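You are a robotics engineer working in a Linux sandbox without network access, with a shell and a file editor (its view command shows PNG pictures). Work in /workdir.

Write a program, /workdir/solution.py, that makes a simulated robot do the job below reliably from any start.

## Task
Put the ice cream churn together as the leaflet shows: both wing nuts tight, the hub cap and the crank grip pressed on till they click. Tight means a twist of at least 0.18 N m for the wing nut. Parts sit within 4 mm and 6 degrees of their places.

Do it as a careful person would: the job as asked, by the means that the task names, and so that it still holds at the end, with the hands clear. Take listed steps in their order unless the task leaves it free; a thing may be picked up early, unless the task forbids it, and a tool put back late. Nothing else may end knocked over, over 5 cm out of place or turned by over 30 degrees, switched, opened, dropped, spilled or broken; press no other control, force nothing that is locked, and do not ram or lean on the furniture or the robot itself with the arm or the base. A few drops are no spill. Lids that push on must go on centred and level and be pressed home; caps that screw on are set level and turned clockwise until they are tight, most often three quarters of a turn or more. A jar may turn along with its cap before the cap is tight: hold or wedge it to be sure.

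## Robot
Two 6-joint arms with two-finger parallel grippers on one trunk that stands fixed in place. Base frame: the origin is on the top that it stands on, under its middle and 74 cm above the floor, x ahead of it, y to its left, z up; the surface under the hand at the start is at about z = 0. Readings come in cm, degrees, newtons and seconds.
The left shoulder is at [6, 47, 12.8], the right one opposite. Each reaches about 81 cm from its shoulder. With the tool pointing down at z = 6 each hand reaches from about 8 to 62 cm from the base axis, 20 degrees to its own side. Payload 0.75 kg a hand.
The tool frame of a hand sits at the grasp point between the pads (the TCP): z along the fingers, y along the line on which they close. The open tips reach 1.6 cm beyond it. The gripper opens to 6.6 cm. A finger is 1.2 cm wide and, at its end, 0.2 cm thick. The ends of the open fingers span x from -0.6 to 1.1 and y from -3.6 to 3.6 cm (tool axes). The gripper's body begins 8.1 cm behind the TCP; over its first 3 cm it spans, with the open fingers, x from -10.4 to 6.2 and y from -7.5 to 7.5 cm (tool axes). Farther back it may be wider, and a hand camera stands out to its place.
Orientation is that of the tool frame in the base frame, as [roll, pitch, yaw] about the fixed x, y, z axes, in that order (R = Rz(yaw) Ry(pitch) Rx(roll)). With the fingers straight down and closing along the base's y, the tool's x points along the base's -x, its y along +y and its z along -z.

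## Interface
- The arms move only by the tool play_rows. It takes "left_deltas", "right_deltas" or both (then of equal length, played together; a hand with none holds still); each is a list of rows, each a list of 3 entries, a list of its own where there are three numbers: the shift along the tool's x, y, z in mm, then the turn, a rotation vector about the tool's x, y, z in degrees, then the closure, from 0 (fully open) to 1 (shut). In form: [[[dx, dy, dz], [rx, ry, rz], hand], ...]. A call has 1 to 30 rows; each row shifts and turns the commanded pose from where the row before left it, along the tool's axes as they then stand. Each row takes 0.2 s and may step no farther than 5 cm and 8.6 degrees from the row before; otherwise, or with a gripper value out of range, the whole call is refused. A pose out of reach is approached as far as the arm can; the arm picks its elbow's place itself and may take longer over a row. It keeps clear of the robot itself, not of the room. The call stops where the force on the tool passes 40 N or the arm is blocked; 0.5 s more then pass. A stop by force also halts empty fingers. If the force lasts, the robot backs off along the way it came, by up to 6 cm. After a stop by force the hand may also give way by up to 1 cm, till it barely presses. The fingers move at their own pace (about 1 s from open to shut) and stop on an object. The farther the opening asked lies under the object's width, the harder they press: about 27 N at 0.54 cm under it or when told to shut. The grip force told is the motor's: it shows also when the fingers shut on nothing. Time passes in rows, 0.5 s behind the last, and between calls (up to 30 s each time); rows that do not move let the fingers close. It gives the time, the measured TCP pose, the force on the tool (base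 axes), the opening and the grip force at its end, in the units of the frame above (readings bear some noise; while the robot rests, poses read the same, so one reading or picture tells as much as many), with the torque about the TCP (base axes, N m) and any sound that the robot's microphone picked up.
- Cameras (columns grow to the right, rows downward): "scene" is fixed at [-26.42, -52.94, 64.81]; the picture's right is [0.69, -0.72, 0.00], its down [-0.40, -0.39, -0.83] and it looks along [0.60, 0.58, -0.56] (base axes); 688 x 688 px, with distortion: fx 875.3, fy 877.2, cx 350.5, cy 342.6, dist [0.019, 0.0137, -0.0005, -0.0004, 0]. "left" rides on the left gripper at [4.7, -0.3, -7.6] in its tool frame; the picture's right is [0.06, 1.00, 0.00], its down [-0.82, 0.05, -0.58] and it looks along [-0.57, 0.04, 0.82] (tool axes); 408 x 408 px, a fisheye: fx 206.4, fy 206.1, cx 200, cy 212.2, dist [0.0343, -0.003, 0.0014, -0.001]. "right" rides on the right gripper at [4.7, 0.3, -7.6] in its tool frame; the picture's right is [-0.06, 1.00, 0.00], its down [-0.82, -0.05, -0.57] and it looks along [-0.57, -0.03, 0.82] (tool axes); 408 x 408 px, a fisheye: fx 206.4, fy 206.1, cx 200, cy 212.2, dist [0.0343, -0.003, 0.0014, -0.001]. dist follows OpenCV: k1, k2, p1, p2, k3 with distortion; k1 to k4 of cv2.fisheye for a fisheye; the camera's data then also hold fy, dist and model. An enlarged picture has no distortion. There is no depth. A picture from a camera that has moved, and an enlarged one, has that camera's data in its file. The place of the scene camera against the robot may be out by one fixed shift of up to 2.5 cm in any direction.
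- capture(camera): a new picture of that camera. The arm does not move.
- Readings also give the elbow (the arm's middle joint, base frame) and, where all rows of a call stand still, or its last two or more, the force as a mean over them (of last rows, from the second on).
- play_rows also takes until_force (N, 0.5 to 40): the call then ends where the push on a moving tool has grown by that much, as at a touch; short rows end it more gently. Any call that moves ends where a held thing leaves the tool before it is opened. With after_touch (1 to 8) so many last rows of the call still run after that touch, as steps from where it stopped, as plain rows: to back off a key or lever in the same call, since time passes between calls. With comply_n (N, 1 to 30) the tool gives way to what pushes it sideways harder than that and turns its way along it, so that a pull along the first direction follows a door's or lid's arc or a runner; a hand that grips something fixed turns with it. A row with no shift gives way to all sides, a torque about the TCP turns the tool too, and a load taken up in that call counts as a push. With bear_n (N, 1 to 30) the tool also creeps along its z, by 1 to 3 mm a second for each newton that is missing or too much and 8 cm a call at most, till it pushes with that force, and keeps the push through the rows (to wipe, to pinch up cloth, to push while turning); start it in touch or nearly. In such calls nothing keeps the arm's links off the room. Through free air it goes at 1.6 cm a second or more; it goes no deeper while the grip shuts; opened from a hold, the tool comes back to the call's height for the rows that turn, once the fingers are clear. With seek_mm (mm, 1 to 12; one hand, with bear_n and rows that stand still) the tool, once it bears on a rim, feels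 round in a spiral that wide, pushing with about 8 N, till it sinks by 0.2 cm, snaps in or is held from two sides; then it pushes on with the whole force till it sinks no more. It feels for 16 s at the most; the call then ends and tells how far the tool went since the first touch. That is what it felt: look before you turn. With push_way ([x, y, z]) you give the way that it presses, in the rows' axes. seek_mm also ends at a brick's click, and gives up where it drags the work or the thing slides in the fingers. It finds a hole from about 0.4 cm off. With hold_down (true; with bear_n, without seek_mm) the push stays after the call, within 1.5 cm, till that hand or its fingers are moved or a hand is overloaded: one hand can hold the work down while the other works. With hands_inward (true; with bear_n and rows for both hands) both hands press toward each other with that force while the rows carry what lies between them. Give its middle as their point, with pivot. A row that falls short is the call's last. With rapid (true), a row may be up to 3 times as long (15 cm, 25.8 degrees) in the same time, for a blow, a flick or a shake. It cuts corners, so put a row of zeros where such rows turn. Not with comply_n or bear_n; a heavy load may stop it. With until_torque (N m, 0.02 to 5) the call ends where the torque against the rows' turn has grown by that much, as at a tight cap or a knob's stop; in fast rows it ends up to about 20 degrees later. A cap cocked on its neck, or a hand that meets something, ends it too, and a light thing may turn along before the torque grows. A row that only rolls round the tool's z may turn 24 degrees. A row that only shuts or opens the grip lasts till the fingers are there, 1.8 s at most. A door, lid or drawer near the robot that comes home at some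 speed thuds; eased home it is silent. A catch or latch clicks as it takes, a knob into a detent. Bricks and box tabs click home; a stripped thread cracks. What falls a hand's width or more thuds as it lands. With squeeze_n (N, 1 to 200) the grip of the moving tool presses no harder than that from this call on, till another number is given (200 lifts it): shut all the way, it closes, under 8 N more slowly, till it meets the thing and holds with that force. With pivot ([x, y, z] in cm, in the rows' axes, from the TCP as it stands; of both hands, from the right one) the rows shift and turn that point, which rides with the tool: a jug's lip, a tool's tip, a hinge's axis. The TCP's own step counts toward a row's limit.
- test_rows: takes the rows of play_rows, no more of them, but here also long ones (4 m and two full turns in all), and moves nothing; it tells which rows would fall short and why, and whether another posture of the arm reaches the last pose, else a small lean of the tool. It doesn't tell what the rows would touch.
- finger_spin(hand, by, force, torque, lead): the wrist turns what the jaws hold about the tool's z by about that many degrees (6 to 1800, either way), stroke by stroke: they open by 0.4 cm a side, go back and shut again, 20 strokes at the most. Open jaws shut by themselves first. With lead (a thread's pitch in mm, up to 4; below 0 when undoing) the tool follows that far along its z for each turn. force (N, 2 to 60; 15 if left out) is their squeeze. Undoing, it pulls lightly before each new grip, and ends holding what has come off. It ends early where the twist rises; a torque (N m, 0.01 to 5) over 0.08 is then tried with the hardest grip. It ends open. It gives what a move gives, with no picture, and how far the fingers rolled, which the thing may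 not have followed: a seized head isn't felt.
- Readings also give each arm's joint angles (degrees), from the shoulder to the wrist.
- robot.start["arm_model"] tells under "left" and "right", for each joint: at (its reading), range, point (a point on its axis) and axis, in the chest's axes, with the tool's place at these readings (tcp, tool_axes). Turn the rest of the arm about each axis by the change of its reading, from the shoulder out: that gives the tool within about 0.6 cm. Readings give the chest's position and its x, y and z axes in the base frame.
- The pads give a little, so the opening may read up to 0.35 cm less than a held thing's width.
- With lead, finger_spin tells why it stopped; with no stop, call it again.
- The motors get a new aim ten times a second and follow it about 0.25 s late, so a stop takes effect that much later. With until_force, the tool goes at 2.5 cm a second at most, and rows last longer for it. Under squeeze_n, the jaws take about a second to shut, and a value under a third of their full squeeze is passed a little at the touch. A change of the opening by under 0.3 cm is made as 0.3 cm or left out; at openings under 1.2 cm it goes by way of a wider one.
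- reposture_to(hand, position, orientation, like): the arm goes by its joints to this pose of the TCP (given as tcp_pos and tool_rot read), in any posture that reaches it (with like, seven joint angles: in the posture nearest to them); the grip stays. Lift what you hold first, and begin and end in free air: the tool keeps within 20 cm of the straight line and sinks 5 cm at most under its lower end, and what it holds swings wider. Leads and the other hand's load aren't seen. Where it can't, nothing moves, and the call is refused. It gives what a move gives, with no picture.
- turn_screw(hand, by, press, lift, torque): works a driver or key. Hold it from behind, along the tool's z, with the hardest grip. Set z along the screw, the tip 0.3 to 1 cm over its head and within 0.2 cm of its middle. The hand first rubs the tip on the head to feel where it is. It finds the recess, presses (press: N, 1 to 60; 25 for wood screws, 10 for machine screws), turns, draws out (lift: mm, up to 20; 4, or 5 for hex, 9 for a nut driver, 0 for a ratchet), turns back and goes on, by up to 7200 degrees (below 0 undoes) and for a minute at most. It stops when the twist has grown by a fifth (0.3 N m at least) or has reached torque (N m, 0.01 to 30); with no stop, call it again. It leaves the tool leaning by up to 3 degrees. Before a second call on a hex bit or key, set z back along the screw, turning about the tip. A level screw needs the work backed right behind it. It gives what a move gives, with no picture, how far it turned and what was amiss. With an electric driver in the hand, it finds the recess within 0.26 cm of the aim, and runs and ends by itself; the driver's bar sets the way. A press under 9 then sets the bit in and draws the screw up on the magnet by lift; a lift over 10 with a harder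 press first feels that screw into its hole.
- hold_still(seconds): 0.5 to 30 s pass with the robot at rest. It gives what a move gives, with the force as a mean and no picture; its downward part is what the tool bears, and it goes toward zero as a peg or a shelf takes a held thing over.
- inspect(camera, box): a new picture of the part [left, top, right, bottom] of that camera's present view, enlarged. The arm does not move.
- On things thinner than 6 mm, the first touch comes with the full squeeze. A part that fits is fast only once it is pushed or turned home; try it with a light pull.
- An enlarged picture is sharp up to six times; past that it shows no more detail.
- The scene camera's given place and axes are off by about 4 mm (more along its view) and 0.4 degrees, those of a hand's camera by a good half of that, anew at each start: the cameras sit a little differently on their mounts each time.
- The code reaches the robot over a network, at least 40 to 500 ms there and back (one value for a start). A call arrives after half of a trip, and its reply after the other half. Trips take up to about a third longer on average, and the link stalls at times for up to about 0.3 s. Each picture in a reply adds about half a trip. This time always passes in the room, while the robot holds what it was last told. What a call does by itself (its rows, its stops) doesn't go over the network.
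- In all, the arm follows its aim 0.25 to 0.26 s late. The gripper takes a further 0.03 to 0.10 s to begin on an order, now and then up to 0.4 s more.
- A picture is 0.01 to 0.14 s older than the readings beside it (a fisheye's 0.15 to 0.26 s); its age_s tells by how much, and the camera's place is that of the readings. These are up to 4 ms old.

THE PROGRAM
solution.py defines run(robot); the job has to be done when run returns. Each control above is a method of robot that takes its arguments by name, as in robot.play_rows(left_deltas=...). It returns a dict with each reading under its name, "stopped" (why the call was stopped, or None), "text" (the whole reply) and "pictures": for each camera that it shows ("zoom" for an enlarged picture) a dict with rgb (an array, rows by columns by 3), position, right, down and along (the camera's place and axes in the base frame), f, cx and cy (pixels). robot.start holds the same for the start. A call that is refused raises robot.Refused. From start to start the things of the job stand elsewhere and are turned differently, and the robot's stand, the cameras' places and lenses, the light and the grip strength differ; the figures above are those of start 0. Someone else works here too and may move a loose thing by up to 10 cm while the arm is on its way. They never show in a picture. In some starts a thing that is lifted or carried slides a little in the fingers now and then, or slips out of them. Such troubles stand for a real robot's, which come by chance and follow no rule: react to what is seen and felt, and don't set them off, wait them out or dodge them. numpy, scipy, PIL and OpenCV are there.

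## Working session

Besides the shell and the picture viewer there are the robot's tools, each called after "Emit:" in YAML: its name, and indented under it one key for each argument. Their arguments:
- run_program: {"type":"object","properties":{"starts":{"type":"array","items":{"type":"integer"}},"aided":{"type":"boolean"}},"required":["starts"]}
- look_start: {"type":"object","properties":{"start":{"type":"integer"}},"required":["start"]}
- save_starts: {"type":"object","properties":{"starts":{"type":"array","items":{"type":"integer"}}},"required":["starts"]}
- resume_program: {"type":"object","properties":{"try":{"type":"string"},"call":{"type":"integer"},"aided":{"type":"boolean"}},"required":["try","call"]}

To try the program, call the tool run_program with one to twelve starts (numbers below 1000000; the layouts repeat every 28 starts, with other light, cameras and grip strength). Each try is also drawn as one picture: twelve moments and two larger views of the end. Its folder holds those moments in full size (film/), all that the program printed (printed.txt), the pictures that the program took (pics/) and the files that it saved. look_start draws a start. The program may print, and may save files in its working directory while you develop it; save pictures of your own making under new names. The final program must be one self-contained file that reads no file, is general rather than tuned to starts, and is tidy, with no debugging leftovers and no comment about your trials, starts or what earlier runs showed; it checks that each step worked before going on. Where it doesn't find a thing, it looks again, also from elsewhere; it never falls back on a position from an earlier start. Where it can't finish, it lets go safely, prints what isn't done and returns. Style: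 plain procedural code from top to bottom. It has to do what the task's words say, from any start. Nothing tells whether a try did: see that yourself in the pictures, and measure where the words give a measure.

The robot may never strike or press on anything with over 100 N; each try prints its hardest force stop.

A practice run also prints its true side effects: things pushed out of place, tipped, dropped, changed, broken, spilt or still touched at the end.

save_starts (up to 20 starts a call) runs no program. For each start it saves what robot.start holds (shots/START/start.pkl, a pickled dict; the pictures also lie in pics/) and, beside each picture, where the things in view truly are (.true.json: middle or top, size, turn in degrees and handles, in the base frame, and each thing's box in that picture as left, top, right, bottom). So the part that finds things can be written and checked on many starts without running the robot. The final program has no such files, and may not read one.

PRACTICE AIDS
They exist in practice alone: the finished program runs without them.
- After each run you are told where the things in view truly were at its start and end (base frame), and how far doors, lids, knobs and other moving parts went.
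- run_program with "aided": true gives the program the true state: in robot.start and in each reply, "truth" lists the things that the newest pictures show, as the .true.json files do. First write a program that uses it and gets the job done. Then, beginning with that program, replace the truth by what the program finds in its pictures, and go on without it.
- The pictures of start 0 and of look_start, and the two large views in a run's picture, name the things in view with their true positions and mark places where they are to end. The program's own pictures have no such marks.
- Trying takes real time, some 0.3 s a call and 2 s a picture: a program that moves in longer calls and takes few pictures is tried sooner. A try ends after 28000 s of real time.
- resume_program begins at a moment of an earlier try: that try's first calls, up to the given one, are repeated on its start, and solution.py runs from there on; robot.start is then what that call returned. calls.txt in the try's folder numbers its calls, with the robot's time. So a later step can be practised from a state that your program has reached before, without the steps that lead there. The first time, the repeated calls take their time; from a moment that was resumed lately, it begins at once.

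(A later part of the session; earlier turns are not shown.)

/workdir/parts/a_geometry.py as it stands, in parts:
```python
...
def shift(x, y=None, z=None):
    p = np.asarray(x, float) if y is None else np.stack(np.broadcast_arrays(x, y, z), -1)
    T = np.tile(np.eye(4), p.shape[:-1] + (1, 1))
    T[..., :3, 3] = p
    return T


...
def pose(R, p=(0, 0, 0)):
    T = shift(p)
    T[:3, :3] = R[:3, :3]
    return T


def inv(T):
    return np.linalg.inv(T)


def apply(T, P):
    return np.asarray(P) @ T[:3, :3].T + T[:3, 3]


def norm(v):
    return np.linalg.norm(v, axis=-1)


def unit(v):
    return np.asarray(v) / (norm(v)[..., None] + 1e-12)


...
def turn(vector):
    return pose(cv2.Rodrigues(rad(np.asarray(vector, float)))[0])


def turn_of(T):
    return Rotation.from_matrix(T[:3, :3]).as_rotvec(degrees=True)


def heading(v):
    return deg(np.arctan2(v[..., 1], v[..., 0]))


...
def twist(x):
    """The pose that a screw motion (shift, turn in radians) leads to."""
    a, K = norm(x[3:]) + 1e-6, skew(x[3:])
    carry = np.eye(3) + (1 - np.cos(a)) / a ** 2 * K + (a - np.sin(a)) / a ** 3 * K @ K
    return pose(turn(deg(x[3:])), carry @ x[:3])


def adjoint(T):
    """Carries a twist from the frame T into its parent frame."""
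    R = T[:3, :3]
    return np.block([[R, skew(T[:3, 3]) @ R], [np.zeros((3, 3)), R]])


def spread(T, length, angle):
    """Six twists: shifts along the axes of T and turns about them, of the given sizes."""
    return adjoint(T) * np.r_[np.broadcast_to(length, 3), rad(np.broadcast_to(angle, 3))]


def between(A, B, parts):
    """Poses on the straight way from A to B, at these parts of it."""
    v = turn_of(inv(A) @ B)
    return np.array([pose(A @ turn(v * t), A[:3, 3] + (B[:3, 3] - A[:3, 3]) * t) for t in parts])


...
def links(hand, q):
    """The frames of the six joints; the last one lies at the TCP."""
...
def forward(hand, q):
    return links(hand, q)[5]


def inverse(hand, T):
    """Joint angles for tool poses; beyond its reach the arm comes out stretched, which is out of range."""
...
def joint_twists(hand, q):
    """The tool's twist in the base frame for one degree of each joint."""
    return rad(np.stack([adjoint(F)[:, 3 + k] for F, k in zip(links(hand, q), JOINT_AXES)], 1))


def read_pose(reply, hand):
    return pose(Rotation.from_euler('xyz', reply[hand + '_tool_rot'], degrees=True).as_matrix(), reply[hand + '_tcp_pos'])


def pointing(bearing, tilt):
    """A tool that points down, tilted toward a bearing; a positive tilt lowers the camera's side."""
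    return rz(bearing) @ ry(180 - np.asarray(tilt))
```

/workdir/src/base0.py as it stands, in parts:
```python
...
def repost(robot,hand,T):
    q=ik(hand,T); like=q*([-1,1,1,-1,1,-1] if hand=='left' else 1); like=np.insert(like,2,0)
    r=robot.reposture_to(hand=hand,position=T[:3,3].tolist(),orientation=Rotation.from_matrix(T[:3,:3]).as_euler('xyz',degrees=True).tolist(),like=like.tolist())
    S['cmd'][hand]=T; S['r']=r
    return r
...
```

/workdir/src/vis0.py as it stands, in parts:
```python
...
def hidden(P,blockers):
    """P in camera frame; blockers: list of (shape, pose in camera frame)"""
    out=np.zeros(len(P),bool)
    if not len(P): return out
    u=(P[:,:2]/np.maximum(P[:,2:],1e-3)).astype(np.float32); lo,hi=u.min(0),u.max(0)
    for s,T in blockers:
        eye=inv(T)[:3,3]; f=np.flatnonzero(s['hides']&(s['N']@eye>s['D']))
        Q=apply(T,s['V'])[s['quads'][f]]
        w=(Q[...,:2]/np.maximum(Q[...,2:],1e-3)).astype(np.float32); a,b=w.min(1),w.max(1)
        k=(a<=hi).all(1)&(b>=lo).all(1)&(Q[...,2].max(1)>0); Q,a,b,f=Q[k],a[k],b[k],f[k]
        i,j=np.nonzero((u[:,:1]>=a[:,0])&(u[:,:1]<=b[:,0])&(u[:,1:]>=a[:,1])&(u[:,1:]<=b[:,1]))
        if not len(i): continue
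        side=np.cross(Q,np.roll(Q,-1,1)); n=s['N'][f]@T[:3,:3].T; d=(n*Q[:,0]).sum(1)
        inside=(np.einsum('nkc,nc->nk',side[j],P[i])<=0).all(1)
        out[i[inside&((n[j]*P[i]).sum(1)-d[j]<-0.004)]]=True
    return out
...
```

```bash
cd /workdir; cat > parts/b_models.py <<'EOF'


# ---------------------------------------------------------------- meshes, for the edges that a camera sees

def circle(r, x=0.0, n=32):
    t = np.arange(n) * 2 * np.pi / n
    return r * (1 + (np.pi / n) ** 2 / 3) * np.stack([np.cos(t), np.sin(t)], 1) + [x, 0]


def slab(hx, hy, r=0.0, x=0.0, y=0.0):
    """The outline of a rectangle of these half sizes, with corners of radius r."""
    n = 6 if r else 1
    t = np.concatenate([np.linspace(0, np.pi / 2, n) + i * np.pi / 2 for i in range(4)])
    corners = np.repeat([[1, 1], [-1, 1], [-1, -1], [1, -1]], n, 0) * [hx - r, hy - r]
    return corners + r * np.stack([np.cos(t), np.sin(t)], 1) + [x, y]


def level(outline, z):
    return np.column_stack([outline, np.full(len(outline), z)])


def loft(rings, hides=True):
    """A skin over rings of points. Each edge names its two points and its two faces."""
    rings = np.array(rings, float)
    a = np.arange(rings.shape[0] * rings.shape[1]).reshape(rings.shape[:2])
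    b = np.roll(a, -1, 1)
    faces = np.stack([a[:-1], b[:-1], b[1:], a[1:]], -1).reshape(-1, 4)
    edges = np.vstack([np.stack([a[1:-1], b[1:-1], a[:-2], a[1:-1]], -1).reshape(-1, 4),
                       np.stack([a[:-1], a[1:], a[:-1], np.roll(a[:-1], 1, 1)], -1).reshape(-1, 4)])
    return dict(points=rings.reshape(-1, 3), faces=faces, edges=edges, hides=np.full(len(faces), hides))


def capped(rings):
    ends = [ring.mean(0) + (ring - ring.mean(0)) * 1e-3 for ring in (rings[0], rings[-1])]
    return loft([ends[0], *rings, ends[1]])


def lathe(*profile, x=0.0, n=32):
    return loft([level(circle(max(r, 1e-3), x, n), z) for r, z in profile])


def prism(outline, z0, z1):
    return capped([level(outline, z0), level(outline, z1)])


def hole(outline, z0, z1):
    wider = outline + (outline - outline.mean(0)) * 0.05
    return loft([level(wider, z1), level(outline, z1), level(outline, z0), level(wider, z0)], hides=False)


def moved(piece, T):
    return dict(piece, points=apply(T, piece['points']))


def mesh(*pieces):
    first_point = np.cumsum([0] + [len(p['points']) for p in pieces])
    first_face = np.cumsum([0] + [len(p['faces']) for p in pieces])
    V = np.vstack([p['points'] for p in pieces])
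    F = np.vstack([p['faces'] + i for p, i in zip(pieces, first_point)])
    E = np.vstack([p['edges'] + [i, i, j, j] for p, i, j in zip(pieces, first_point, first_face)])
    N = unit(1e6 * np.cross(V[F[:, 2]] - V[F[:, 0]], V[F[:, 3]] - V[F[:, 1]]))
    middle = (V.min(0) + V.max(0)) / 2
    return dict(points=V, faces=F, edges=E, normals=N, offsets=(N * V[F].mean(1)).sum(1),
                hides=np.concatenate([p['hides'] for p in pieces]), sharp=(N[E[:, 2]] * N[E[:, 3]]).sum(1) < 0.91,
                middle=middle, radius=norm(V - middle).max())


# ---------------------------------------------------------------- the parts; each has its origin under its axis

STUD_X, STUD_TOP, CRANK_THROW = 8.2, 17.56, 5.0
WING = np.array([(0.74, 0.17), (1.19, 0.32), (1.78, 1.11), (1.77, 1.69), (1.49, 1.93), (1.12, 1.78), (0.68, 0.98)])
PADDLE = (prism(slab(0.355, 0.2, x=2.175), 0, 9.07), prism(slab(0.71, 0.2, x=1.11), 0, 0.78),
          prism(slab(0.71, 0.2, x=1.11), 8.1, 8.9))
MESHES = {
    'tub': mesh(lathe((0, 0.1), (6.58, 0.1), (6.58, 1.05), (5.72, 1.05), (5.86, 2.78), (5.89, 2.78), (5.97, 3.78),
                      (5.94, 3.78), (6.24, 7.6), (6.27, 7.6), (6.35, 8.6), (6.32, 8.6), (6.4, 9.68), (5.52, 9.68),
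                      (4.8, 1.05), (0, 1.05), n=48),
                lathe((4.32, 1.2), (4.32, 3.12), (3.5, 3.12), (3.1, 1.9), (3.1, 1.2)),
                *[prism(slab(0.88, 1.05, 0.2, x), 0.3, 15.38) for x in (STUD_X, -STUD_X)],
                *[lathe((0.3, 15.38), (0.3, 17.41), (0.18, STUD_TOP), (0, STUD_TOP), x=x, n=16) for x in (STUD_X, -STUD_X)]),
    'can': mesh(lathe((0, 0), (2.945, 0), (2.945, 11.52), (2.71, 11.52), (2.71, 0.3), (0, 0.3), n=48)),
    'dasher': mesh(lathe((0, 0), (0.5, 0), (0.5, 15.48), (0, 15.48), n=24), prism(slab(0.34, 0.34), 15.48, 16.85),
                   lathe((0.3, 16.85), (0.3, 17.85), (0.22, 17.95), (0, 17.95), n=16),
                   *[moved(piece, rz(a)) for piece in PADDLE for a in (0, 90, 180, 270)]),
    'lid': mesh(lathe((0.54, 0.1), (0.54, 0), (2.52, 0), (2.52, 0.6), (3.0, 0.6), (3.0, 0.91), (1.2, 0.91), (1.2, 2.19),
                      (0.54, 2.19), (0.54, 0.1), n=40)),
    'bridge': mesh(prism(slab(9.585, 1.683, 0.81), 0, 1.08), hole(circle(1.0), 0, 1.08),
                   *[hole(circle(0.365, x, 24), 0, 1.08) for x in (STUD_X, -STUD_X)]),
    'bush': mesh(lathe((0.6, 0.1), (0.6, 0), (0.91, 0), (0.91, 1.0), (1.342, 1.0), (1.342, 2.01), (0.6, 2.01), (0.6, 0.1))),
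    'nut': mesh(lathe((0.41, 0.1), (0.41, 0), (0.78, 0), (0.78, 1.0), (0.41, 1.0), (0.41, 0.1)),
                *[moved(prism(WING, -0.19, 0.19), rz(a) @ rx(90)) for a in (0, 180)]),
    'crank': mesh(lathe((0, 0), (1.187, 0), (1.187, 1.35), (0, 1.35)), hole(slab(0.376, 0.376), 0, 1.35),
                  prism(slab(2.86, 0.72, 0.719, 2.86), 0, 0.7),
                  lathe((0.4, 0.7), (0.4, 2.66), (0.32, 2.74), (0, 2.74), x=CRANK_THROW, n=24)),
    'cap': mesh(lathe((0, 0), (0.942, 0), (0.942, 1.39), (0.6, 1.69), (0, 1.69))),
    'grip': mesh(lathe((0, 1.5), (0.42, 1.5), (0.42, 0), (1.05, 0), (1.055, 2.12), (1.3, 3.0), (1.2, 3.7), (0.7, 4.1), (0, 4.1))),
    'block': mesh(prism(slab(8.5, 4.0, 0.3), 0, 2.4)),
}

# The room that each takes up, as rounded boxes: x of the middle, half length, half width, corner radius, bottom, top.
BOXES = {
    'tub': [(0, 6.5, 6.5, 6.5, 0, 9.7), *[(x, 0.9, 1.05, 0.2, 0, 15.4) for x in (STUD_X, -STUD_X)],
            *[(x, 0.3, 0.3, 0.3, 15.4, STUD_TOP) for x in (STUD_X, -STUD_X)]],
    'can': [(0, 2.95, 2.95, 2.95, 0, 11.55)],
    'dasher': [(0, 2.55, 2.55, 2.55, 0, 9.1), (0, 0.5, 0.5, 0.5, 9.1, 17.95)],
    'lid': [(0, 3, 3, 3, 0, 0.91), (0, 1.2, 1.2, 1.2, 0.91, 2.2)],
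    'bridge': [(0, 9.6, 1.7, 0.8, 0, 1.08)],
    'bush': [(0, 1.35, 1.35, 1.35, 0, 2.0)],
    'nut': [(0, 0.78, 0.78, 0.78, 0, 1.0), (0, 1.78, 0.2, 0.1, 0.5, 1.93)],
    'crank': [(0, 1.19, 1.19, 1.19, 0, 1.35), (2.86, 2.86, 0.72, 0.7, 0, 0.7), (CRANK_THROW, 0.4, 0.4, 0.4, 0.7, 2.75)],
    'cap': [(0, 0.95, 0.95, 0.95, 0, 1.7)],
    'grip': [(0, 1.05, 1.05, 1.05, 0, 2.3), (0, 1.3, 1.3, 1.3, 2.3, 4.1)],
    'block': [(0, 8.5, 4.0, 0.3, 0, 2.4)],
}
ROUND = ('can', 'lid', 'bush', 'cap', 'grip')


def kind(name):
    return name.split()[-1]


# ---------------------------------------------------------------- the hands

# Sections of a finger in the tool's frame: z, its span in x, and its span in y beyond half the opening.
FINGER = np.array([(-7.4, -2.5, 2.0, 0.55, 3.0), (-5.6, -2.5, 2.2, 0.45, 2.8), (-3.4, -1.9, 2.5, 0.3, 2.1),
                   (-1.4, -1.2, 1.8, 0.15, 1.3), (1.6, -0.2, 0.9, 0.0, 0.25)])
# Balls (x, y, z, radius) that cover the rail, the camera, its unused twin mount and the wrist.
HAND_BALLS = np.array([(x, y, -9.4, 2.0) for x in (-1.2, 1.2) for y in np.linspace(-6, 6, 7)]
                      + [(5.1, 0, -8.6, 1.6), (3.4, 0, -10.2, 1.6), (-9, 1, -10.5, 2.9), (-9, -1, -10.5, 2.9),
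                         (-5, 0, -11.5, 2.3), (0, 0, -12.8, 3.6), (0, 0, -16.5, 3.6), (0, 0, -20, 4.0)])
CAMERA_MOUNT = {'left': shift(4.717, -0.285, -7.548) @ turn([-28.072, -26.426, 83.634]),
                'right': shift(4.694, 0.29, -7.531) @ turn([-26.864, -28.53, 90.214])}


def finger_rings(opening, side, sections=FINGER, fat=0.0):
    return [level(slab((x1 - x0) / 2 + fat, (y1 - y0) / 2 + fat, 0, (x0 + x1) / 2, side * (opening + y0 + y1) / 2), z)
            for z, x0, x1, y0, y1 in sections]


def finger_mesh(opening, fat=0.0):
    return mesh(*[capped(finger_rings(opening, side, fat=fat)) for side in (1, -1)])


def hand_balls(opening):
    """Points on the fingers and balls round the rest of the hand."""
    heights = (1.6, 1.1, 0.5, -0.3, -1.4, -2.4, -3.4, -4.5, -5.6, -6.6)
    sections = np.array([np.interp(heights, FINGER[:, 0], column) for column in FINGER.T]).T
    corners = np.array([ring for side in (1, -1) for ring in finger_rings(opening, side, sections)])
    points = np.concatenate([corners, (corners + np.roll(corners, 1, 1)) / 2]).reshape(-1, 3)
    return np.vstack([level(points, 0), HAND_BALLS])


def arm_balls(hand, q):
    """Balls along the upper arm and the forearm, in the base frame."""
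    _, shoulder, elbow, wrist = [F[..., None, :3, 3] for F in links(hand, q)[:4]]
    t = np.linspace(0, 1, 8)[:-1, None]
    middles = np.concatenate([shoulder + (elbow - shoulder) * t, elbow + (wrist - elbow) * t], -2)
    return np.concatenate([middles, np.full(middles.shape[:-1] + (1,), 4.6)], -1)


def carried(T, balls):
    """The balls, moved by a pose or by each of a stack of poses."""
    middles = balls[:, :3] @ np.swapaxes(T[..., :3, :3], -1, -2) + T[..., None, :3, 3]
    return np.concatenate([middles, np.broadcast_to(balls[:, 3:], middles.shape[:-1] + (1,))], -1)
EOF
cat > parts/c_edges.py <<'EOF'


# ---------------------------------------------------------------- fitting a mesh to a picture

TONES = np.array([[1 / 3, 1 / 3, 1 / 3], [1.5, -1.5, 0], [0.6, 0.6, -1.2]], np.float32).T


def given_pose(picture):
    U, _, V = np.linalg.svd(np.array([picture['right'], picture['down'], picture['along']]).T)
    return pose(U @ V, picture['position'])


def pixels(picture, X):
    """Where points, given in the camera's frame, show in its picture."""
    d = picture.get('dist')
    if picture.get('model') == 'fisheye':
        r = norm(X[..., :2]) + 1e-12
        t = np.arctan2(r, X[..., 2])
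        s = t * np.polyval([d[3], d[2], d[1], d[0], 1], t * t) / r
        x, y = X[..., 0] * s, X[..., 1] * s
    else:
        depth = np.maximum(X[..., 2], 1e-3)
        x, y = X[..., 0] / depth, X[..., 1] / depth
        if d is not None:
            r2 = np.minimum(x * x + y * y, 2)
            k = np.polyval([d[4], d[1], d[0], 1], r2)
            x, y = (x * k + 2 * d[2] * x * y + d[3] * (r2 + 2 * x * x), y * k + d[2] * (r2 + 2 * y * y) + 2 * d[3] * x * y)
    return np.stack([picture['f'] * x + picture['cx'], picture.get('fy', picture['f']) * y + picture['cy']], -1)


def in_view(picture, X, border=3):
    u = pixels(picture, X)
    inside = ((u > border) & (u < len(picture['rgb']) - 1 - border)).all(-1)
    return inside & (X[..., 2] > 0.45 * norm(X))


def pixel_rates(picture, X):
    """How the points' pixels move with a twist in the camera's frame (points x 2 x 6)."""
    rates = np.stack([(pixels(picture, X + e) - pixels(picture, X - e)) / 2e-3 for e in np.eye(3) * 1e-3], -1)
    return np.concatenate([rates, np.cross(X[:, None], rates)], -1)


def behind_mesh(X, shape, T):
    """Which points does the mesh hide? The points and its pose are in the camera's frame."""
    hidden = np.zeros(len(X), bool)
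    if not behind_balls(X, np.r_[apply(T, shape['middle']), shape['radius']][None]).any():
        return hidden
    f = np.flatnonzero(shape['hides'] & (shape['normals'] @ inv(T)[:3, 3] > shape['offsets']))
    quads = apply(T, shape['points'])[shape['faces'][f]]
    u = (X[:, :2] / np.maximum(X[:, 2:], 1e-3)).astype(np.float32)
    w = (quads[..., :2] / np.maximum(quads[..., 2:], 1e-3)).astype(np.float32)
    low, high = w.min(1), w.max(1)
    near = (low <= u.max(0)).all(1) & (high >= u.min(0)).all(1) & (quads[..., 2].max(1) > 0)
    quads, low, high, f = quads[near], low[near], high[near], f[near]
    i, j = np.nonzero((u[:, :1] >= low[:, 0]) & (u[:, :1] <= high[:, 0]) & (u[:, 1:] >= low[:, 1]) & (u[:, 1:] <= high[:, 1]))
    inside = (np.einsum('nkc,nc->nk', np.cross(quads, np.roll(quads, -1, 1))[j], X[i]) <= 0).all(1)
    depth = ((X[i] - quads[j, 0]) * (shape['normals'][f[j]] @ T[:3, :3].T)).sum(1)
    hidden[i[inside & (depth < -0.004)]] = True
    return hidden


def behind_balls(X, balls):
    along = np.clip(unit(X) @ balls[:, :3].T, 0, norm(X)[:, None])
    return (norm(unit(X)[:, None] * along[..., None] - balls[:, :3]) < balls[:, 3]).any(1)


def outline(picture, shape, T, meshes=(), balls=np.zeros((0, 4)), most=250):
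    """Points on the edges that the camera sees of a mesh, and the edges' directions, in the mesh's frame."""
    E = shape['edges']
    front = shape['normals'] @ inv(T)[:3, 3] > shape['offsets']
    E = E[(front[E[:, 2]] != front[E[:, 3]]) | (shape['sharp'] & front[E[:, 2]])]
    A, B = shape['points'][E[:, 0]], shape['points'][E[:, 1]]
    XA, XB = apply(T, A), apply(T, B)
    length = np.minimum(norm(pixels(picture, XA) - pixels(picture, XB)), 1500) * (np.minimum(XA, XB)[:, 2] > 0.5) + 1e-6
    total = np.cumsum(length)
    t = np.arange(1.5, total[-1], max(3, total[-1] / (5 * most)))
    i = np.searchsorted(total, t)
    P, D = B[i] + (A - B)[i] * ((total[i] - t) / length[i])[:, None], unit(B - A)[i]
    X = apply(T, P + 0.004 * unit(shape['normals'][E[i, 2]] + shape['normals'][E[i, 3]]))
    keep = np.flatnonzero(in_view(picture, X))
    keep = keep[~behind_balls(X[keep], balls)]
    for other, place in [(shape, T), *meshes]:
        keep = keep[~behind_mesh(X[keep], other, place)]
    if len(keep) > most:
        keep = keep[np.linspace(0, len(keep) - 1, most).astype(int)]
    return P[keep], D[keep]


def edge_pixels(picture, T, P, D):
    """The pixels of edge points and the edges' normals there."""
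    u = pixels(picture, apply(T, P))
    return u, unit(pixels(picture, apply(T, P + 0.01 * D)) - u)[:, ::-1] * [1, -1]


def smooth(picture):
    if 'smooth' not in picture:
        picture['smooth'] = cv2.GaussianBlur(picture['rgb'].astype(np.float32), (0, 0), 0.75) + 14
    return picture['smooth']


def tone_steps(picture, u, n, reach):
    """The four sharpest steps of tone along each normal: their offsets and strengths."""
    s = np.arange(-reach - 3, reach + 3.1, 0.5)
    sideways = n[:, None, None, ::-1] * [-1, 1] * np.linspace(-3, 3, 5)[:, None, None]
    grid = (u[:, None, None] + n[:, None, None] * s[:, None] + sideways).astype(np.float32).reshape(len(u), -1, 2)
    rows = cv2.remap(smooth(picture), grid, None, cv2.INTER_LINEAR, borderMode=cv2.BORDER_REPLICATE)
    rows = rows.reshape(len(u), 5, len(s), 3).mean(1)
    mean = cv2.GaussianBlur((rows[:, 3:] + rows[:, :-3]) / 2, (31, 1), 5, borderType=cv2.BORDER_REPLICATE)
    step = norm((rows[:, 3:] - rows[:, :-3]) / mean @ TONES)
    shading = np.minimum(cv2.blur(step, (21, 1), borderType=cv2.BORDER_REPLICATE), 0.04)[:, 1:-1]
    before, here, after = step[:, :-2], step[:, 1:-1], step[:, 2:]
    strength = np.maximum(here - shading - 0.006, 0) * ((here > before) & (here >= after))
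    offset = s[1:-4] + 0.75 + 0.25 * (before - after) / np.minimum(before + after - 2 * here, -1e-9) * (strength > 0)
    best = np.argsort(-strength, 1)[:, :4]
    return np.take_along_axis(offset, best, 1), np.take_along_axis(strength / (strength + 0.04), best, 1)


def edge_maps(picture, shrink):
    """For twelve directions of the normal, how strong an edge lies at each pixel of the shrunk picture."""
    if ('edges', shrink) not in picture:
        tones = np.log(smooth(picture)) @ TONES
        tones[..., 1:] = cv2.GaussianBlur(np.ascontiguousarray(tones[..., 1:]), (0, 0), 0.6)
        tones = cv2.resize(tones, None, fx=1 / shrink, fy=1 / shrink, interpolation=cv2.INTER_AREA)
        gx, gy = cv2.Sobel(tones, -1, 1, 0, scale=0.25), cv2.Sobel(tones, -1, 0, 1, scale=0.25)
        xx, yy, xy = (gx * gx).sum(2), (gy * gy).sum(2), (gx * gy).sum(2)
        step, angle = np.sqrt(xx + yy), np.arctan2(2 * xy, xx - yy)
        step = np.maximum(step - np.minimum(cv2.blur(step, (9, 9)), 0.05) - 0.008, 0)
        maps = [step / (step + 0.04) * np.maximum(np.cos(angle - k * np.pi / 6), 0) ** 3 for k in range(12)]
        picture['edges', shrink] = np.stack([cv2.GaussianBlur(cv2.dilate(m, np.ones((3, 3))), (0, 0), 0.8) for m in maps])
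    return picture['edges', shrink]


def slide(picture, u, n, steps, shrink):
    """How well the edge points match for each shift of up to so many steps of the shrunk picture."""
    maps = edge_maps(picture, shrink)
    if picture.get(('padded', shrink), (-1,))[0] < steps:
        picture['padded', shrink] = steps, np.pad(maps, ((0, 0), (steps, steps), (steps, steps)), constant_values=0.15)
    pad, padded = picture['padded', shrink]
    corners = np.clip(np.round((u + 0.5) / shrink - 0.5).astype(int), 0, maps.shape[1] - 1) + pad - steps
    score = np.zeros((2 * steps + 1, 2 * steps + 1), np.float32)
    for (x, y), k in zip(corners, np.round(heading(n) / 15).astype(int) % 12):
        score += padded[k, y:y + 2 * steps + 1, x:x + 2 * steps + 1]
    return score / len(u)


def rough_fit(picture, T, A, P, D):
    """Searches the poses twist(A y) T on a grid, for y of unit spread. Gives the best y and its grain in pixels."""
    u, n = edge_pixels(picture, T, P, D)
    rates = pixel_rates(picture, apply(T, P)) @ A
    gain = np.linalg.pinv(rates.mean(0), 1e-3)
    bending = np.einsum('nc,nck->nk', n, rates - rates @ gain @ rates.mean(0))
    _, sizes, modes = np.linalg.svd(bending / np.sqrt(len(P)), full_matrices=False)
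    reach = 3 * np.linalg.norm(rates.mean(0), 2)
    if reach < 4 and sizes[0] < 1.5:
        return np.zeros(6), 1
    shrink = int(np.clip(min(max(reach / 20, sizes[0] / 2), np.ptp(u, axis=0).max() / 28), 1, 6))
    steps = int(min(reach / shrink + 2, 70))
    shifts = np.stack(np.meshgrid(*[np.arange(-steps, steps + 1) * shrink] * 2), -1) @ gain.T
    counts = np.minimum((1.1 * sizes[:3] / shrink + 0.4).astype(int), (4, 2, 1))
    axes = [np.arange(-k, k + 1) * 2.4 / (k + 0.5) for k in counts]
    best = -np.inf, None
    for y in np.stack(np.meshgrid(*axes), -1).reshape(-1, 3) @ modes[:3]:
        if norm(y) < 3:
            score = slide(picture, *edge_pixels(picture, twist(A @ y) @ T, P, D), steps, shrink)
            score = score - 0.008 * ((shifts + y) ** 2).sum(-1)
            if score.max() > best[0]:
                best = score.max(), y + shifts.reshape(-1, 6)[score.argmax()]
    return best[1], shrink


def fine_fit(picture, shape, T, A, blockers, y, grain):
    """Draws the edges onto the picture's. Gives y, its information, the share of edges met and their number."""
    widths = [w for w in (7, 5, 3.5, 2.5) if w < 1.5 * grain + 1.2] + [1.8, 1.3, 1.0, 0.8]
    for k, width in enumerate(widths):
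        if k % 2 == 0 or width < 1:
            P, D = outline(picture, shape, twist(A @ y) @ T, *blockers)
            if len(P) < 12:
                return y, np.eye(6), 0.0, 0
            u, n = edge_pixels(picture, twist(A @ y) @ T, P, D)
            offsets, strengths = tone_steps(picture, u, n, int(2.5 * width) + 1)
        for _ in range(3):
            X = apply(twist(A @ y) @ T, P)
            gaps = offsets - ((pixels(picture, X) - u) * n).sum(1)[:, None]
            pulls = strengths ** 2 * np.exp(-0.5 * (gaps / width) ** 2)
            gap, met = (pulls * gaps).sum(1) / (pulls.sum(1) + 1e-12), pulls.sum(1) / (pulls.sum(1) + 0.15)
            J = np.einsum('nc,nck->nk', n, pixel_rates(picture, X)) @ A
            weighted = J.T * met / (3 + width ** 2)
            information = np.eye(6) + weighted @ J
            y = y + np.linalg.solve(information, weighted @ gap - y)
    return y, information, met.mean(), len(P)
EOF
```

```text
(no output)
```

```bash
cd /workdir; cat > parts/d_belief.py <<'EOF'


# ---------------------------------------------------------------- what is believed about the room

# Each frame has a pose in its parent frame and six rows of the filter's square root for that pose's error.
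PARTS = ('can', 'dasher', 'lid', 'bridge', 'bush', 'first nut', 'second nut', 'crank', 'cap', 'grip')
THINGS = ('tub', 'block', 'leaflet') + PARTS
FRAMES = ('scene',) + tuple(hand + end for hand in HANDS for end in (' stand', '', ' camera', ' fingers')) + THINGS
ROWS = {name: slice(6 * i, 6 * i + 6) for i, name in enumerate(FRAMES)}
JOINT_ROWS = {hand: slice(6 * len(FRAMES) + 12 * i, 6 * len(FRAMES) + 12 * i + 12) for i, hand in enumerate(HANDS)}
root = np.zeros((6 * len(FRAMES) + 24,) * 2)
frames, arms = {}, {}


def weight_share(hand, q):
    """How much of its greatest load each joint bears from the arm's own weight."""
    F, twists = links(hand, q), joint_twists(hand, q)
    load = np.zeros(6)
    for point, mass, joints in ((F[2][:3, 3], 0.5, 2), (F[3][:3, 3], 0.6, 3), (apply(F[5], (0, 0, -11)), 0.4, 6)):
        load[:joints] -= mass * deg(twists[:3].T + np.cross(twists[3:].T, point))[:joints, 2]
    return load / (1, 70, 33, 3.6, 3.6, 1)


def joint_error_map(hand, q):
    """A joint's true angle differs from its reading by an offset and by its give under the arm's weight."""
    return np.hstack([np.eye(6), np.diag(weight_share(hand, q))])


def locate(name):
    """A frame's pose in the room, and its error as a twist for each of the filter's independent variables."""
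    if name is None:
        return np.eye(4), np.zeros((6, len(root)))
    T, J = locate(frames[name]['parent'])
    if name in HANDS:
        errors = joint_error_map(name, arms[name]['joints'])
        q = arms[name]['joints'] + errors @ arms[name]['errors']
        J = J + adjoint(T) @ joint_twists(name, q) @ errors @ root[JOINT_ROWS[name]]
        T = T @ forward(name, q)
    T = T @ frames[name]['pose']
    return T, J + adjoint(T) @ root[ROWS[name]]


def place_of(name):
    return locate(name)[0]


def doubt(name, other):
    """The greatest standard error of where one frame lies from another."""
    (T, J), (_, other_J) = locate(name), locate(other)
    return np.linalg.norm((adjoint(inv(T)) @ (J - other_J))[:3], 2)


def loosen(name, length, angle, about_pose=np.eye(4)):
    """Allows for a shift and a turn of these sizes that may have happened unseen."""
    extra = np.zeros((len(root), 6))
    extra[ROWS[name]] = spread(about_pose, length, angle)
    root[:] = np.linalg.qr(np.hstack([root, extra]).T, 'r').T


def assume(name, parent, T, length, angle, about_pose=np.eye(4)):
    frames[name] = dict(parent=parent, pose=T)
    root[ROWS[name]] = 0
    loosen(name, length, angle, about_pose)


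def attach(name, parent):
    """From now on the frame goes along with another one."""
    (T, J), (parent_T, parent_J) = locate(name), locate(parent)
    frames[name] = dict(parent=parent, pose=inv(parent_T) @ T)
    root[ROWS[name]] = adjoint(inv(T)) @ (J - parent_J)


def relabel(name, symmetry):
    """Describes a symmetrical part by another of its equal frames."""
    frames[name]['pose'] = frames[name]['pose'] @ symmetry
    root[ROWS[name]] = adjoint(inv(symmetry)) @ root[ROWS[name]]


def correct(step):
    for name, frame in frames.items():
        frame['pose'] = frame['pose'] @ twist(step[ROWS[name]])
    for hand in HANDS:
        arms[hand]['errors'] = arms[hand]['errors'] + step[JOINT_ROWS[hand]]


def take_joints(hand, q):
    """Notes new joint readings. The arm's small unmodelled error changes as it travels."""
    arm = arms[hand]
    arm['joints'] = q
    travel = norm(q - arm['joints_when_seen'])
    if travel > 0.3:
        kept = np.exp(-travel / 50)
        frames[hand]['pose'] = between(np.eye(4), frames[hand]['pose'], [kept])[0]
        root[ROWS[hand]] *= kept
        loosen(hand, 0.06 * np.sqrt(1 - kept ** 2), 0.14 * np.sqrt(1 - kept ** 2), shift(0, 0, -8))
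        arm['joints_when_seen'] = q


def begin_belief(start):
    frames.clear()
    root[:] = 0
    for hand in HANDS:
        T = read_pose(start, hand)
        q = inverse(hand, T)
        arms[hand] = dict(joints=q, joints_when_seen=q, errors=np.zeros(12), opening=start[hand + '_gripper_width'],
                          given_mount=inv(T) @ given_pose(start['pictures'][hand]), lens=start['pictures'][hand])
        root[JOINT_ROWS[hand], JOINT_ROWS[hand]] = np.diag([2.5] * 6 + [0.8] * 6)
    assume('scene', None, given_pose(start['pictures']['scene']), 1.2, 0.4)
    frames['scene']['lens'] = start['pictures']['scene']
    for hand in HANDS:
        assume(hand + ' stand', None, np.eye(4), 0.6, 0.3, shift(SHOULDER[hand]))
        assume(hand, hand + ' stand', np.eye(4), 0.06, 0.14, shift(0, 0, -8))
        assume(hand + ' camera', hand, CAMERA_MOUNT[hand], 0.2, 0.3)
        assume(hand + ' fingers', hand, np.eye(4), 0.02, 0.1)


def shape_of(name):
    return finger_mesh(arms[name.split()[0]]['opening']) if kind(name) == 'fingers' else MESHES[kind(name)]


def blockers_in(camera, name):
    """The meshes and balls, in the camera's frame, that may hide the named thing."""
    view = inv(place_of(camera))
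    meshes = [(shape_of(other), view @ place_of(other)) for other in THINGS if other in frames and other != name]
    balls = [np.zeros((0, 4))]
    for hand in HANDS:
        T = view @ place_of(hand)
        if name != hand + ' fingers':
            meshes.append((finger_mesh(arms[hand]['opening'], 0.07), T))
        if camera != hand + ' camera':
            balls += [carried(T, HAND_BALLS), carried(view, arm_balls(hand, arms[hand]['joints']))]
    return meshes, np.vstack(balls + [carried(view, MAST_BALLS)])


def measure(picture, name, enough=0.5):
    """Fits a thing to a picture and, if it matches, learns from that. Gives the share of its edges that were
    met, or None where too little of it can be seen."""
    shape, camera = shape_of(name), picture['camera']
    for last in (False, False, True):
        (T, J), (C, camera_J) = locate(name), locate(camera)
        T, B = inv(C) @ T, adjoint(inv(C)) @ (J - camera_J)
        blockers = blockers_in(camera, name)
        P, D = outline(picture, shape, T, *blockers, most=120)
        if len(P) < 16:
            return None
        middle = apply(T, P.mean(0))
        unsure = np.column_stack([spread(T @ shift(P.mean(0)), 0.012, (0.15, 0.15, 4 if kind(name) in ROUND else 0.15)),
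                                  np.r_[middle * 0.012 / np.ptp(P, axis=0).max(), 0, 0, 0]])
        A = np.linalg.cholesky(B @ B.T + unsure @ unsure.T)
        y, information, score, count = fine_fit(picture, shape, T, A, blockers, *rough_fit(picture, T, A, P, D))
        if score < enough * (1 if last else 0.8) or norm(y) > 5.5:
            return min(score, 0.3) if count else None
        gain = np.linalg.solve(A, B).T
        step = root @ gain @ y
        small = max(norm(step[rows][:3]) + 15 * norm(step[rows][3:]) for rows in ROWS.values()) < 1.5
        if (last or small) and score < enough:
            return score
        correct(step)
        if last or small:
            root[:] = root @ np.linalg.cholesky(np.eye(len(root)) - gain @ (np.eye(6) - inv(information)) @ gain.T)
            return score
EOF
python - <<'EOF'
import json,numpy as np
# nearest distance of parts to the other kit and leaflet boxes
for s in range(28):
    th=json.load(open(f'/workdir/shots/{s}/pics/000_scene.true.json'))['things']
    for c in ('left','right'):
        for t in json.load(open(f'/workdir/shots/{s}/pics/000_{c}.true.json'))['things']:
            if not any(t['centre']==u['centre'] for u in th): th.append(t)
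    mine=('churn tub','freezer can','dasher','can lid','churn bridge','brass bush','churn crank','wing nut','hub cap','crank grip')
    oth=[t for t in th if t['name'] not in mine and 'leaflet' not in t['name']]
    out=[]
    for o in oth:
        d=min((np.hypot(*(np.array(o['centre'])-t['centre'])[:2]),t['name']) for t in th if t['name'] in mine)
        if d[0]<16: out.append((o['name'],o['centre'][:2],round(d[0],1),d[1]))
    lf=[t for t in th if t['name']=='ice cream churn leaflet']
    print(s,[(t['centre'][:2],t['yaw']) for t in lf],str(out).replace('np.float64',''))
EOF
```

```text
0 [([56.8, 7.0], -93.0)] [('dasher block', [36.8, 29.5], (15.8), 'dasher')]
1 [([61.3, 14.9], -87.0)] [('pump collar', [37.8, -39.0], (14.2), 'wing nut')]
2 [] [('dasher block', [41.8, 49.5], (11.3), 'dasher')]
3 [([56.7, 2.1], -89.0)] [('pump collar', [32.8, -54.0], (14.0), 'churn crank'), ('dasher block', [36.8, 24.5], (15.8), 'dasher')]
4 [([62.7, 5.0], -90.0)] [('dasher block', [41.8, 29.5], (12.8), 'can lid')]
5 [] [('dasher block', [41.8, 19.5], (10.4), 'can lid')]
6 [([61.0, 2.6], -87.0)] [('dasher block', [41.8, 29.5], (13.1), 'brass bush')]
7 [] [('dasher block', [41.8, 49.5], (12.8), 'can lid')]
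8 [([58.0, -7.9], -91.0)] []
9 [([56.3, 9.3], -90.0)] [('dasher block', [36.8, 29.5], (11.3), 'wing nut')]
10 [([62.7, -5.0], -90.0)] [('dasher block', [41.8, 19.5], (10.4), 'dasher')]
11 [] []
12 [] [('dasher block', [41.8, 24.5], (10.9), 'can lid')]
13 [] [('dasher block', [41.8, 24.5], (13.0), 'can lid'), ('pump collar', [37.8, -54.0], (14.4), 'churn bridge')]
14 [([62.0, -0.5], -89.0)] [('dasher block', [41.8, 19.5], (10.9), 'freezer can')]
15 [([57.7, 0.0], -90.0)] [('dasher block', [36.8, 24.5], (13.9), 'dasher'), ('pump collar', [32.8, -54.0], (14.9), 'churn bridge')]
16 [([62.7, 5.0], -90.0)] [('dasher block', [41.8, 29.5], (15.0), 'freezer can')]
17 [([56.9, 3.9], -87.0)] [('dasher block', [36.8, 24.5], (9.5), 'dasher')]
18 [] []
19 [([61.9, 11.7], -91.0)] [('dasher block', [41.8, 39.5], (16.0), 'can lid')]
20 [] [('dasher block', [41.8, 19.5], (14.8), 'brass bush')]
21 [([61.5, 6.6], -91.0)] [('dasher block', [39.6, 32.8], (7.5), 'brass bush')]
22 [([58.5, 14.2], -86.0)] [('dasher block', [41.8, 34.5], (10.4), 'freezer can')]
23 [([63.5, 0.6], -90.0)] [('dasher block', [41.8, 24.5], (12.8), 'brass bush')]
24 [([62.9, -3.8], -90.0)] [('dasher block', [41.8, 19.5], (15.9), 'can lid')]
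25 [([62.0, 14.0], -89.0)] [('dasher block', [41.8, 39.5], (13.2), 'dasher')]
26 [([62.7, 5.0], -90.0)] [('dasher block', [41.8, 29.5], (10.9), 'can lid')]
27 [] [('dasher block', [37.9, 29.6], (6.0), 'brass bush')]
```

```bash
cd /workdir; cat > solution.py <<'EOF'
import sys,pickle; sys.path.insert(0,'/workdir/parts')
from a_geometry import *
np.set_printoptions(precision=2,suppress=True,linewidth=200)
def run(robot):
    sys.stdout=open('log.txt','w',buffering=1)
    rng=np.random.default_rng(0); out=[]
    for h,p,b,t in (('left',[28,10,25],-60,25),('right',[25,-35,12],20,0),('right',[35,-8,25],50,25)):
        C=shift(p)@pointing(b,t)
        r=robot.reposture_to(hand=h,position=C[:3,3].tolist(),orientation=Rotation.from_matrix(C[:3,:3]).as_euler('xyz',degrees=True).tolist())
        q0=inverse(h,C); o=[]
        for k in range(30):
            q=q0+np.array([.6,1.2,.9,.9,.9,.9])*rng.uniform(-1,1,6)*(1 if k<20 else 4)
            T=forward(h,q); D=inv(C)@T; C=T
            r=robot.play_rows(**{h+'_deltas':[[(D[:3,3]*5).tolist(),(turn_of(D)/2).tolist(),0]]*2+[[[0,0,0],[0,0,0],0]]*3})
            C=T@inv(D)@pose(turn(turn_of(D)/2),D[:3,3]/2)@pose(turn(turn_of(D)/2),D[:3,3]/2)
            o.append((inverse(h,C),inverse(h,read_pose(r,h)),r[h+'_ft_force'],r[h+'_torque']))
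        out.append((h,o))
        if h=='left':
            C=shift(20,50,25)@pointing(0,0)
            robot.reposture_to(hand=h,position=C[:3,3].tolist(),orientation=Rotation.from_matrix(C[:3,:3]).as_euler('xyz',degrees=True).tolist())
    print(r['text'])
    pickle.dump(out,open('d.pkl','wb'))
EOF
```

```text
(no output)
```

Emit:
run_program:
  starts: [3,9]

```text
start 3: the program ran to its end; ended at 165 s after 94 calls; force stops 0; side effects: none; picture: runs/013_start3/film.png
truly, at the start (base frame, cm): churn tub middle [29.8, 0.8, 8.8], turned -81.0 degrees; freezer can middle [17.0, 34.8, 5.8], turned -71.0 degrees; dasher middle [46.3, 37.1, 9.0], turned 122.0 degrees; can lid middle [12.1, 0.9, 1.2], turned 59.0 degrees; churn bridge middle [10.2, -17.4, 0.6], turned -118.0 degrees; brass bush middle [13.2, 22.2, 1.1], turned 5.0 degrees; churn crank middle [24.3, -42.9, 1.4], turned 44.0 degrees; wing nut middle [27.9, -23.9, 0.8], turned -52.0 degrees; wing nut middle [10.5, -34.2, 0.8], turned -123.0 degrees; hub cap middle [34.2, -20.1, 0.9], turned -47.0 degrees; crank grip middle [22.6, -16.6, 1.2], turned -27.0 degrees; pump collar middle [32.8, -54.0, 1.7], turned -90.0 degrees; square pump jar middle [34.8, -63.0, 5.3], turned -84.0 degrees; ice cream churn leaflet middle [56.7, 2.1, 13.3], turned -89.0 degrees; dasher block middle [36.8, 24.5, 1.2], turned -90.0 degrees; dosing cup middle [23.3, -61.0, 2.6], turned -90.0 degrees
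truly, at the end (base frame, cm): churn tub middle [29.8, 0.8, 8.8], turned -81.0 degrees; freezer can middle [17.0, 34.8, 5.8], turned -71.0 degrees; dasher middle [46.3, 37.1, 9.0], turned 122.0 degrees; can lid middle [12.1, 0.9, 1.2], turned 59.0 degrees; churn bridge middle [10.2, -17.4, 0.6], turned -118.0 degrees; brass bush middle [13.2, 22.2, 1.1], turned 5.0 degrees; churn crank middle [24.3, -42.9, 1.4], turned 44.0 degrees; wing nut middle [27.9, -23.9, 0.8], turned -52.0 degrees; wing nut middle [10.5, -34.2, 0.8], turned -123.0 degrees; hub cap middle [34.2, -20.1, 0.9], turned -47.0 degrees; crank grip middle [22.6, -16.6, 1.2], turned -27.0 degrees; ice cream churn leaflet middle [56.7, 2.1, 13.3], turned -89.0 degrees; dasher block middle [36.8, 24.5, 1.2], turned -90.0 degrees

start 9: the program ran to its end; ended at 162 s after 94 calls; force stops 0; side effects: none; picture: runs/013_start9/film.png
truly, at the start (base frame, cm): churn tub middle [16.5, 2.6, 8.8], turned 97.0 degrees; freezer can middle [33.3, 6.9, 5.8], turned 8.0 degrees; dasher middle [29.1, 14.8, 9.0], turned 10.0 degrees; can lid middle [16.6, 25.6, 1.2], turned 65.0 degrees; churn bridge middle [43.7, -24.7, 0.6], turned 107.0 degrees; brass bush middle [14.4, 17.0, 1.1], turned -81.0 degrees; churn crank middle [14.2, -33.9, 1.4], turned 145.0 degrees; wing nut middle [28.0, 22.4, 0.8], turned -69.0 degrees; wing nut middle [26.2, -14.2, 0.8], turned 0.0 degrees; hub cap middle [6.6, -13.1, 0.9], turned 166.0 degrees; crank grip middle [34.2, -2.6, 1.2], turned -20.0 degrees; pump collar middle [32.8, -49.0, 1.7], turned -90.0 degrees; ice cream churn leaflet middle [56.3, 9.3, 13.3], turned -90.0 degrees; dasher block middle [36.8, 29.5, 1.2], turned -90.0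 degrees; square pump jar middle [34.8, -58.0, 5.3], turned -84.0 degrees; dosing cup middle [23.3, -56.0, 2.6], turned -90.0 degrees
truly, at the end (base frame, cm): churn tub middle [16.5, 2.6, 8.8], turned 97.0 degrees; freezer can middle [33.3, 6.9, 5.8], turned 8.0 degrees; dasher middle [29.1, 14.8, 9.0], turned 10.0 degrees; can lid middle [16.6, 25.6, 1.2], turned 65.0 degrees; churn bridge middle [43.7, -24.7, 0.6], turned 107.0 degrees; brass bush middle [14.4, 17.0, 1.1], turned -81.0 degrees; churn crank middle [14.2, -33.9, 1.4], turned 145.0 degrees; wing nut middle [28.0, 22.4, 0.8], turned -69.0 degrees; wing nut middle [26.2, -14.2, 0.8], turned 0.0 degrees; hub cap middle [6.6, -13.1, 0.9], turned 166.0 degrees; crank grip middle [34.2, -2.6, 1.2], turned -20.0 degrees; ice cream churn leaflet middle [56.3, 9.3, 13.3], turned -90.0 degrees; dasher block middle [36.8, 29.5, 1.2], turned -90.0 degrees
```

```bash
cd /workdir; cat runs/013_start3/log.txt; cat > dev/fr.py <<'EOF'
import sys,pickle; sys.path.insert(0,'/workdir/parts')
src=''.join(open(f'/workdir/parts/{f}.py').read() for f in ('a_geometry',))
exec(src)
exec(open('/workdir/parts/d_belief.py').read().split('def joint_error_map')[0])
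np.set_printoptions(precision=2,suppress=True,linewidth=200)
for run in ('013_start3','013_start9'):
  for h,o in pickle.load(open(f'/workdir/runs/{run}/d.pkl','rb')):
    lag=np.array([a-b for a,b,_,_ in o]); dq=np.diff([b for a,b,_,_ in o],axis=0)
    tau=[]
    for a,b,F,M in o:
        p=forward(h,b)[:3,3]/100; tw=deg(joint_twists(h,b)); F=np.array(F); M=np.array(M)
        tau.append(tw[:3].T/100@F+tw[3:].T@(M+np.cross(p,F)))
    tau=np.array(tau)
    print(run,h,'q',o[0][1],'g',weight_share(h,o[0][1]))
    R=[]
    for j in range(6):
        k,c=np.polyfit(tau[:,j],lag[:,j],1); res=lag[:,j]-k*tau[:,j]-c
        up=lag[1:,j][dq[:,j]>0.25]; dn=lag[1:,j][dq[:,j]<-0.25]
        R.append((deg(1/k),c,res.std(),(up.mean()+dn.mean())/2,(up.mean()-dn.mean())/2,np.r_[up-up.mean(),dn-dn.mean()].std(),tau[:,j].std()))
    for n,r in zip(('kp','bias(tau)','res','mid','band','noise','tau sd'),np.array(R).T): print('  ',n.ljust(10),r)
EOF
python dev/fr.py
```

```text
time_s: 164.7
left_tcp_pos: [19.93, 49.99, 24.75]
left_tool_rot: [-180.0, -0.5, 179.9]
left_ft_force: [0.3, -0.4, 0.2]
left_mean force: [0.33, 0.22, -0.07]
left_torque: [-0.01, -0.02, 0.02]
left_gripper_width: 6.61
left_grasp_force: 0.0
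left_joint angles: [-12.0, -40.8, 0.0, 120.6, -0.1, 100.8, -12.2]
left_elbow: [-8.83, 43.9, 39.41]
right_tcp_pos: [36.07, -9.07, 26.18]
right_tool_rot: [178.5, 27.7, -133.9]
right_ft_force: [0.2, 2.1, -1.9]
right_mean force: [0.64, 0.56, -1.11]
right_torque: [-0.03, 0.08, -0.01]
right_gripper_width: 6.61
right_grasp_force: 0.1
right_joint angles: [52.1, 6.2, 0.0, 80.1, -1.4, 66.0, 5.9]
right_elbow: [11.59, -39.79, 42.0]
right joints allow a turn about the tool's z of: [170.0, -180.0]
chest position: [0.0, -0.01, 12.81]
chest axes: [[1.0, 0.0, 0.0], [0.0, 1.0, 0.0], [0.0, 0.0, 1.0]]
013_start3 left q [-59.16   9.59  81.07  -0.98  66.05   1.54] g [0.   0.56 0.95 0.02 0.4  0.  ]
   kp         [-1127.29  -112.16  -146.15   -70.11  -708.39    67.39]
   bias(tau)  [ 0.04 -0.75 -0.37 -0.07 -0.17  0.01]
   res        [0.19 0.42 0.24 0.17 0.16 0.25]
   mid        [-0.02 -0.81 -0.38 -0.05 -0.13  0.01]
   band       [0.14 0.55 0.43 0.1  0.04 0.14]
   noise      [0.14 0.13 0.21 0.16 0.16 0.2 ]
   tau sd     [0.2  0.56 0.87 0.09 0.48 0.02]
013_start3 right q [ 32.45  -9.98 121.6    0.18  69.16  11.78] g [ 0.    0.28  0.84 -0.   -0.01  0.  ]
   kp         [-115.16 -116.52 -150.34 -988.74  859.47 -243.57]
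   bias(tau)  [ 0.03 -0.3  -0.41  0.04 -0.11  0.  ]
   res        [0.17 0.38 0.19 0.16 0.2  0.22]
   mid        [ 0.05 -0.32 -0.38  0.05 -0.1   0.04]
   band       [0.11 0.4  0.32 0.09 0.13 0.08]
   noise      [0.14 0.15 0.12 0.12 0.17 0.19]
   tau sd     [0.1  0.22 0.68 0.08 0.33 0.02]
013_start3 right q [54.36 20.03 68.19 -2.33 67.57  3.68] g [0.   0.67 0.95 0.04 0.41 0.  ]
   kp         [-4622.2    -75.33  -191.34   -98.76  3369.23    23.31]
   bias(tau)  [ 0.01 -0.58 -0.56 -0.03 -0.16  0.02]
   res        [0.13 0.45 0.22 0.19 0.24 0.17]
   mid        [ 0.03 -0.76 -0.6  -0.04 -0.15  0.05]
   band       [0.05 0.71 0.27 0.13 0.11 0.09]
   noise      [0.09 0.21 0.22 0.16 0.19 0.16]
   tau sd     [0.3  0.51 0.71 0.13 0.48 0.02]
013_start9 left q [-58.93   9.56  81.11  -1.15  65.75   1.73] g [0.   0.56 0.95 0.02 0.4  0.  ]
   kp         [-216.41  -98.34 -194.91 -221.87 -433.21   40.7 ]
   bias(tau)  [ 0.05 -0.79 -0.45 -0.02 -0.1   0.02]
   res        [0.12 0.46 0.25 0.16 0.23 0.22]
   mid        [ 0.04 -0.8  -0.46 -0.03 -0.11  0.02]
   band       [0.05 0.59 0.23 0.11 0.23 0.06]
   noise      [0.13 0.23 0.28 0.14 0.19 0.2 ]
   tau sd     [0.19 0.56 0.83 0.1  0.46 0.02]
013_start9 right q [ 32.67 -10.32 121.66   0.17  68.93  11.9 ] g [ 0.    0.28  0.85 -0.   -0.    0.  ]
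   kp         [ -104.86 -1859.06  -120.99    99.98 15834.82  -122.18]
   bias(tau)  [ 0.02 -0.42 -0.46 -0.02  0.01  0.01]
   res        [0.17 0.39 0.23 0.14 0.16 0.26]
   mid        [ 0.05 -0.43 -0.45 -0.02  0.01  0.02]
   band       [0.07 0.4  0.41 0.09 0.12 0.07]
   noise      [0.17 0.18 0.15 0.12 0.12 0.26]
   tau sd     [0.09 0.23 0.72 0.07 0.37 0.02]
013_start9 right q [54.5  19.9  68.38 -2.48 67.33  4.23] g [0.   0.67 0.95 0.04 0.41 0.  ]
   kp         [ -519.31  -122.41  -233.92   206.76 -1646.13   -16.36]
   bias(tau)  [-0.03 -0.66 -0.68  0.01 -0.06 -0.06]
   res        [0.12 0.52 0.25 0.18 0.22 0.23]
   mid        [-0.04 -0.84 -0.68  0.01 -0.08 -0.02]
   band       [0.1  0.66 0.27 0.07 0.11 0.13]
   noise      [0.1  0.17 0.21 0.18 0.21 0.19]
   tau sd     [0.3  0.46 0.86 0.11 0.55 0.02]
```

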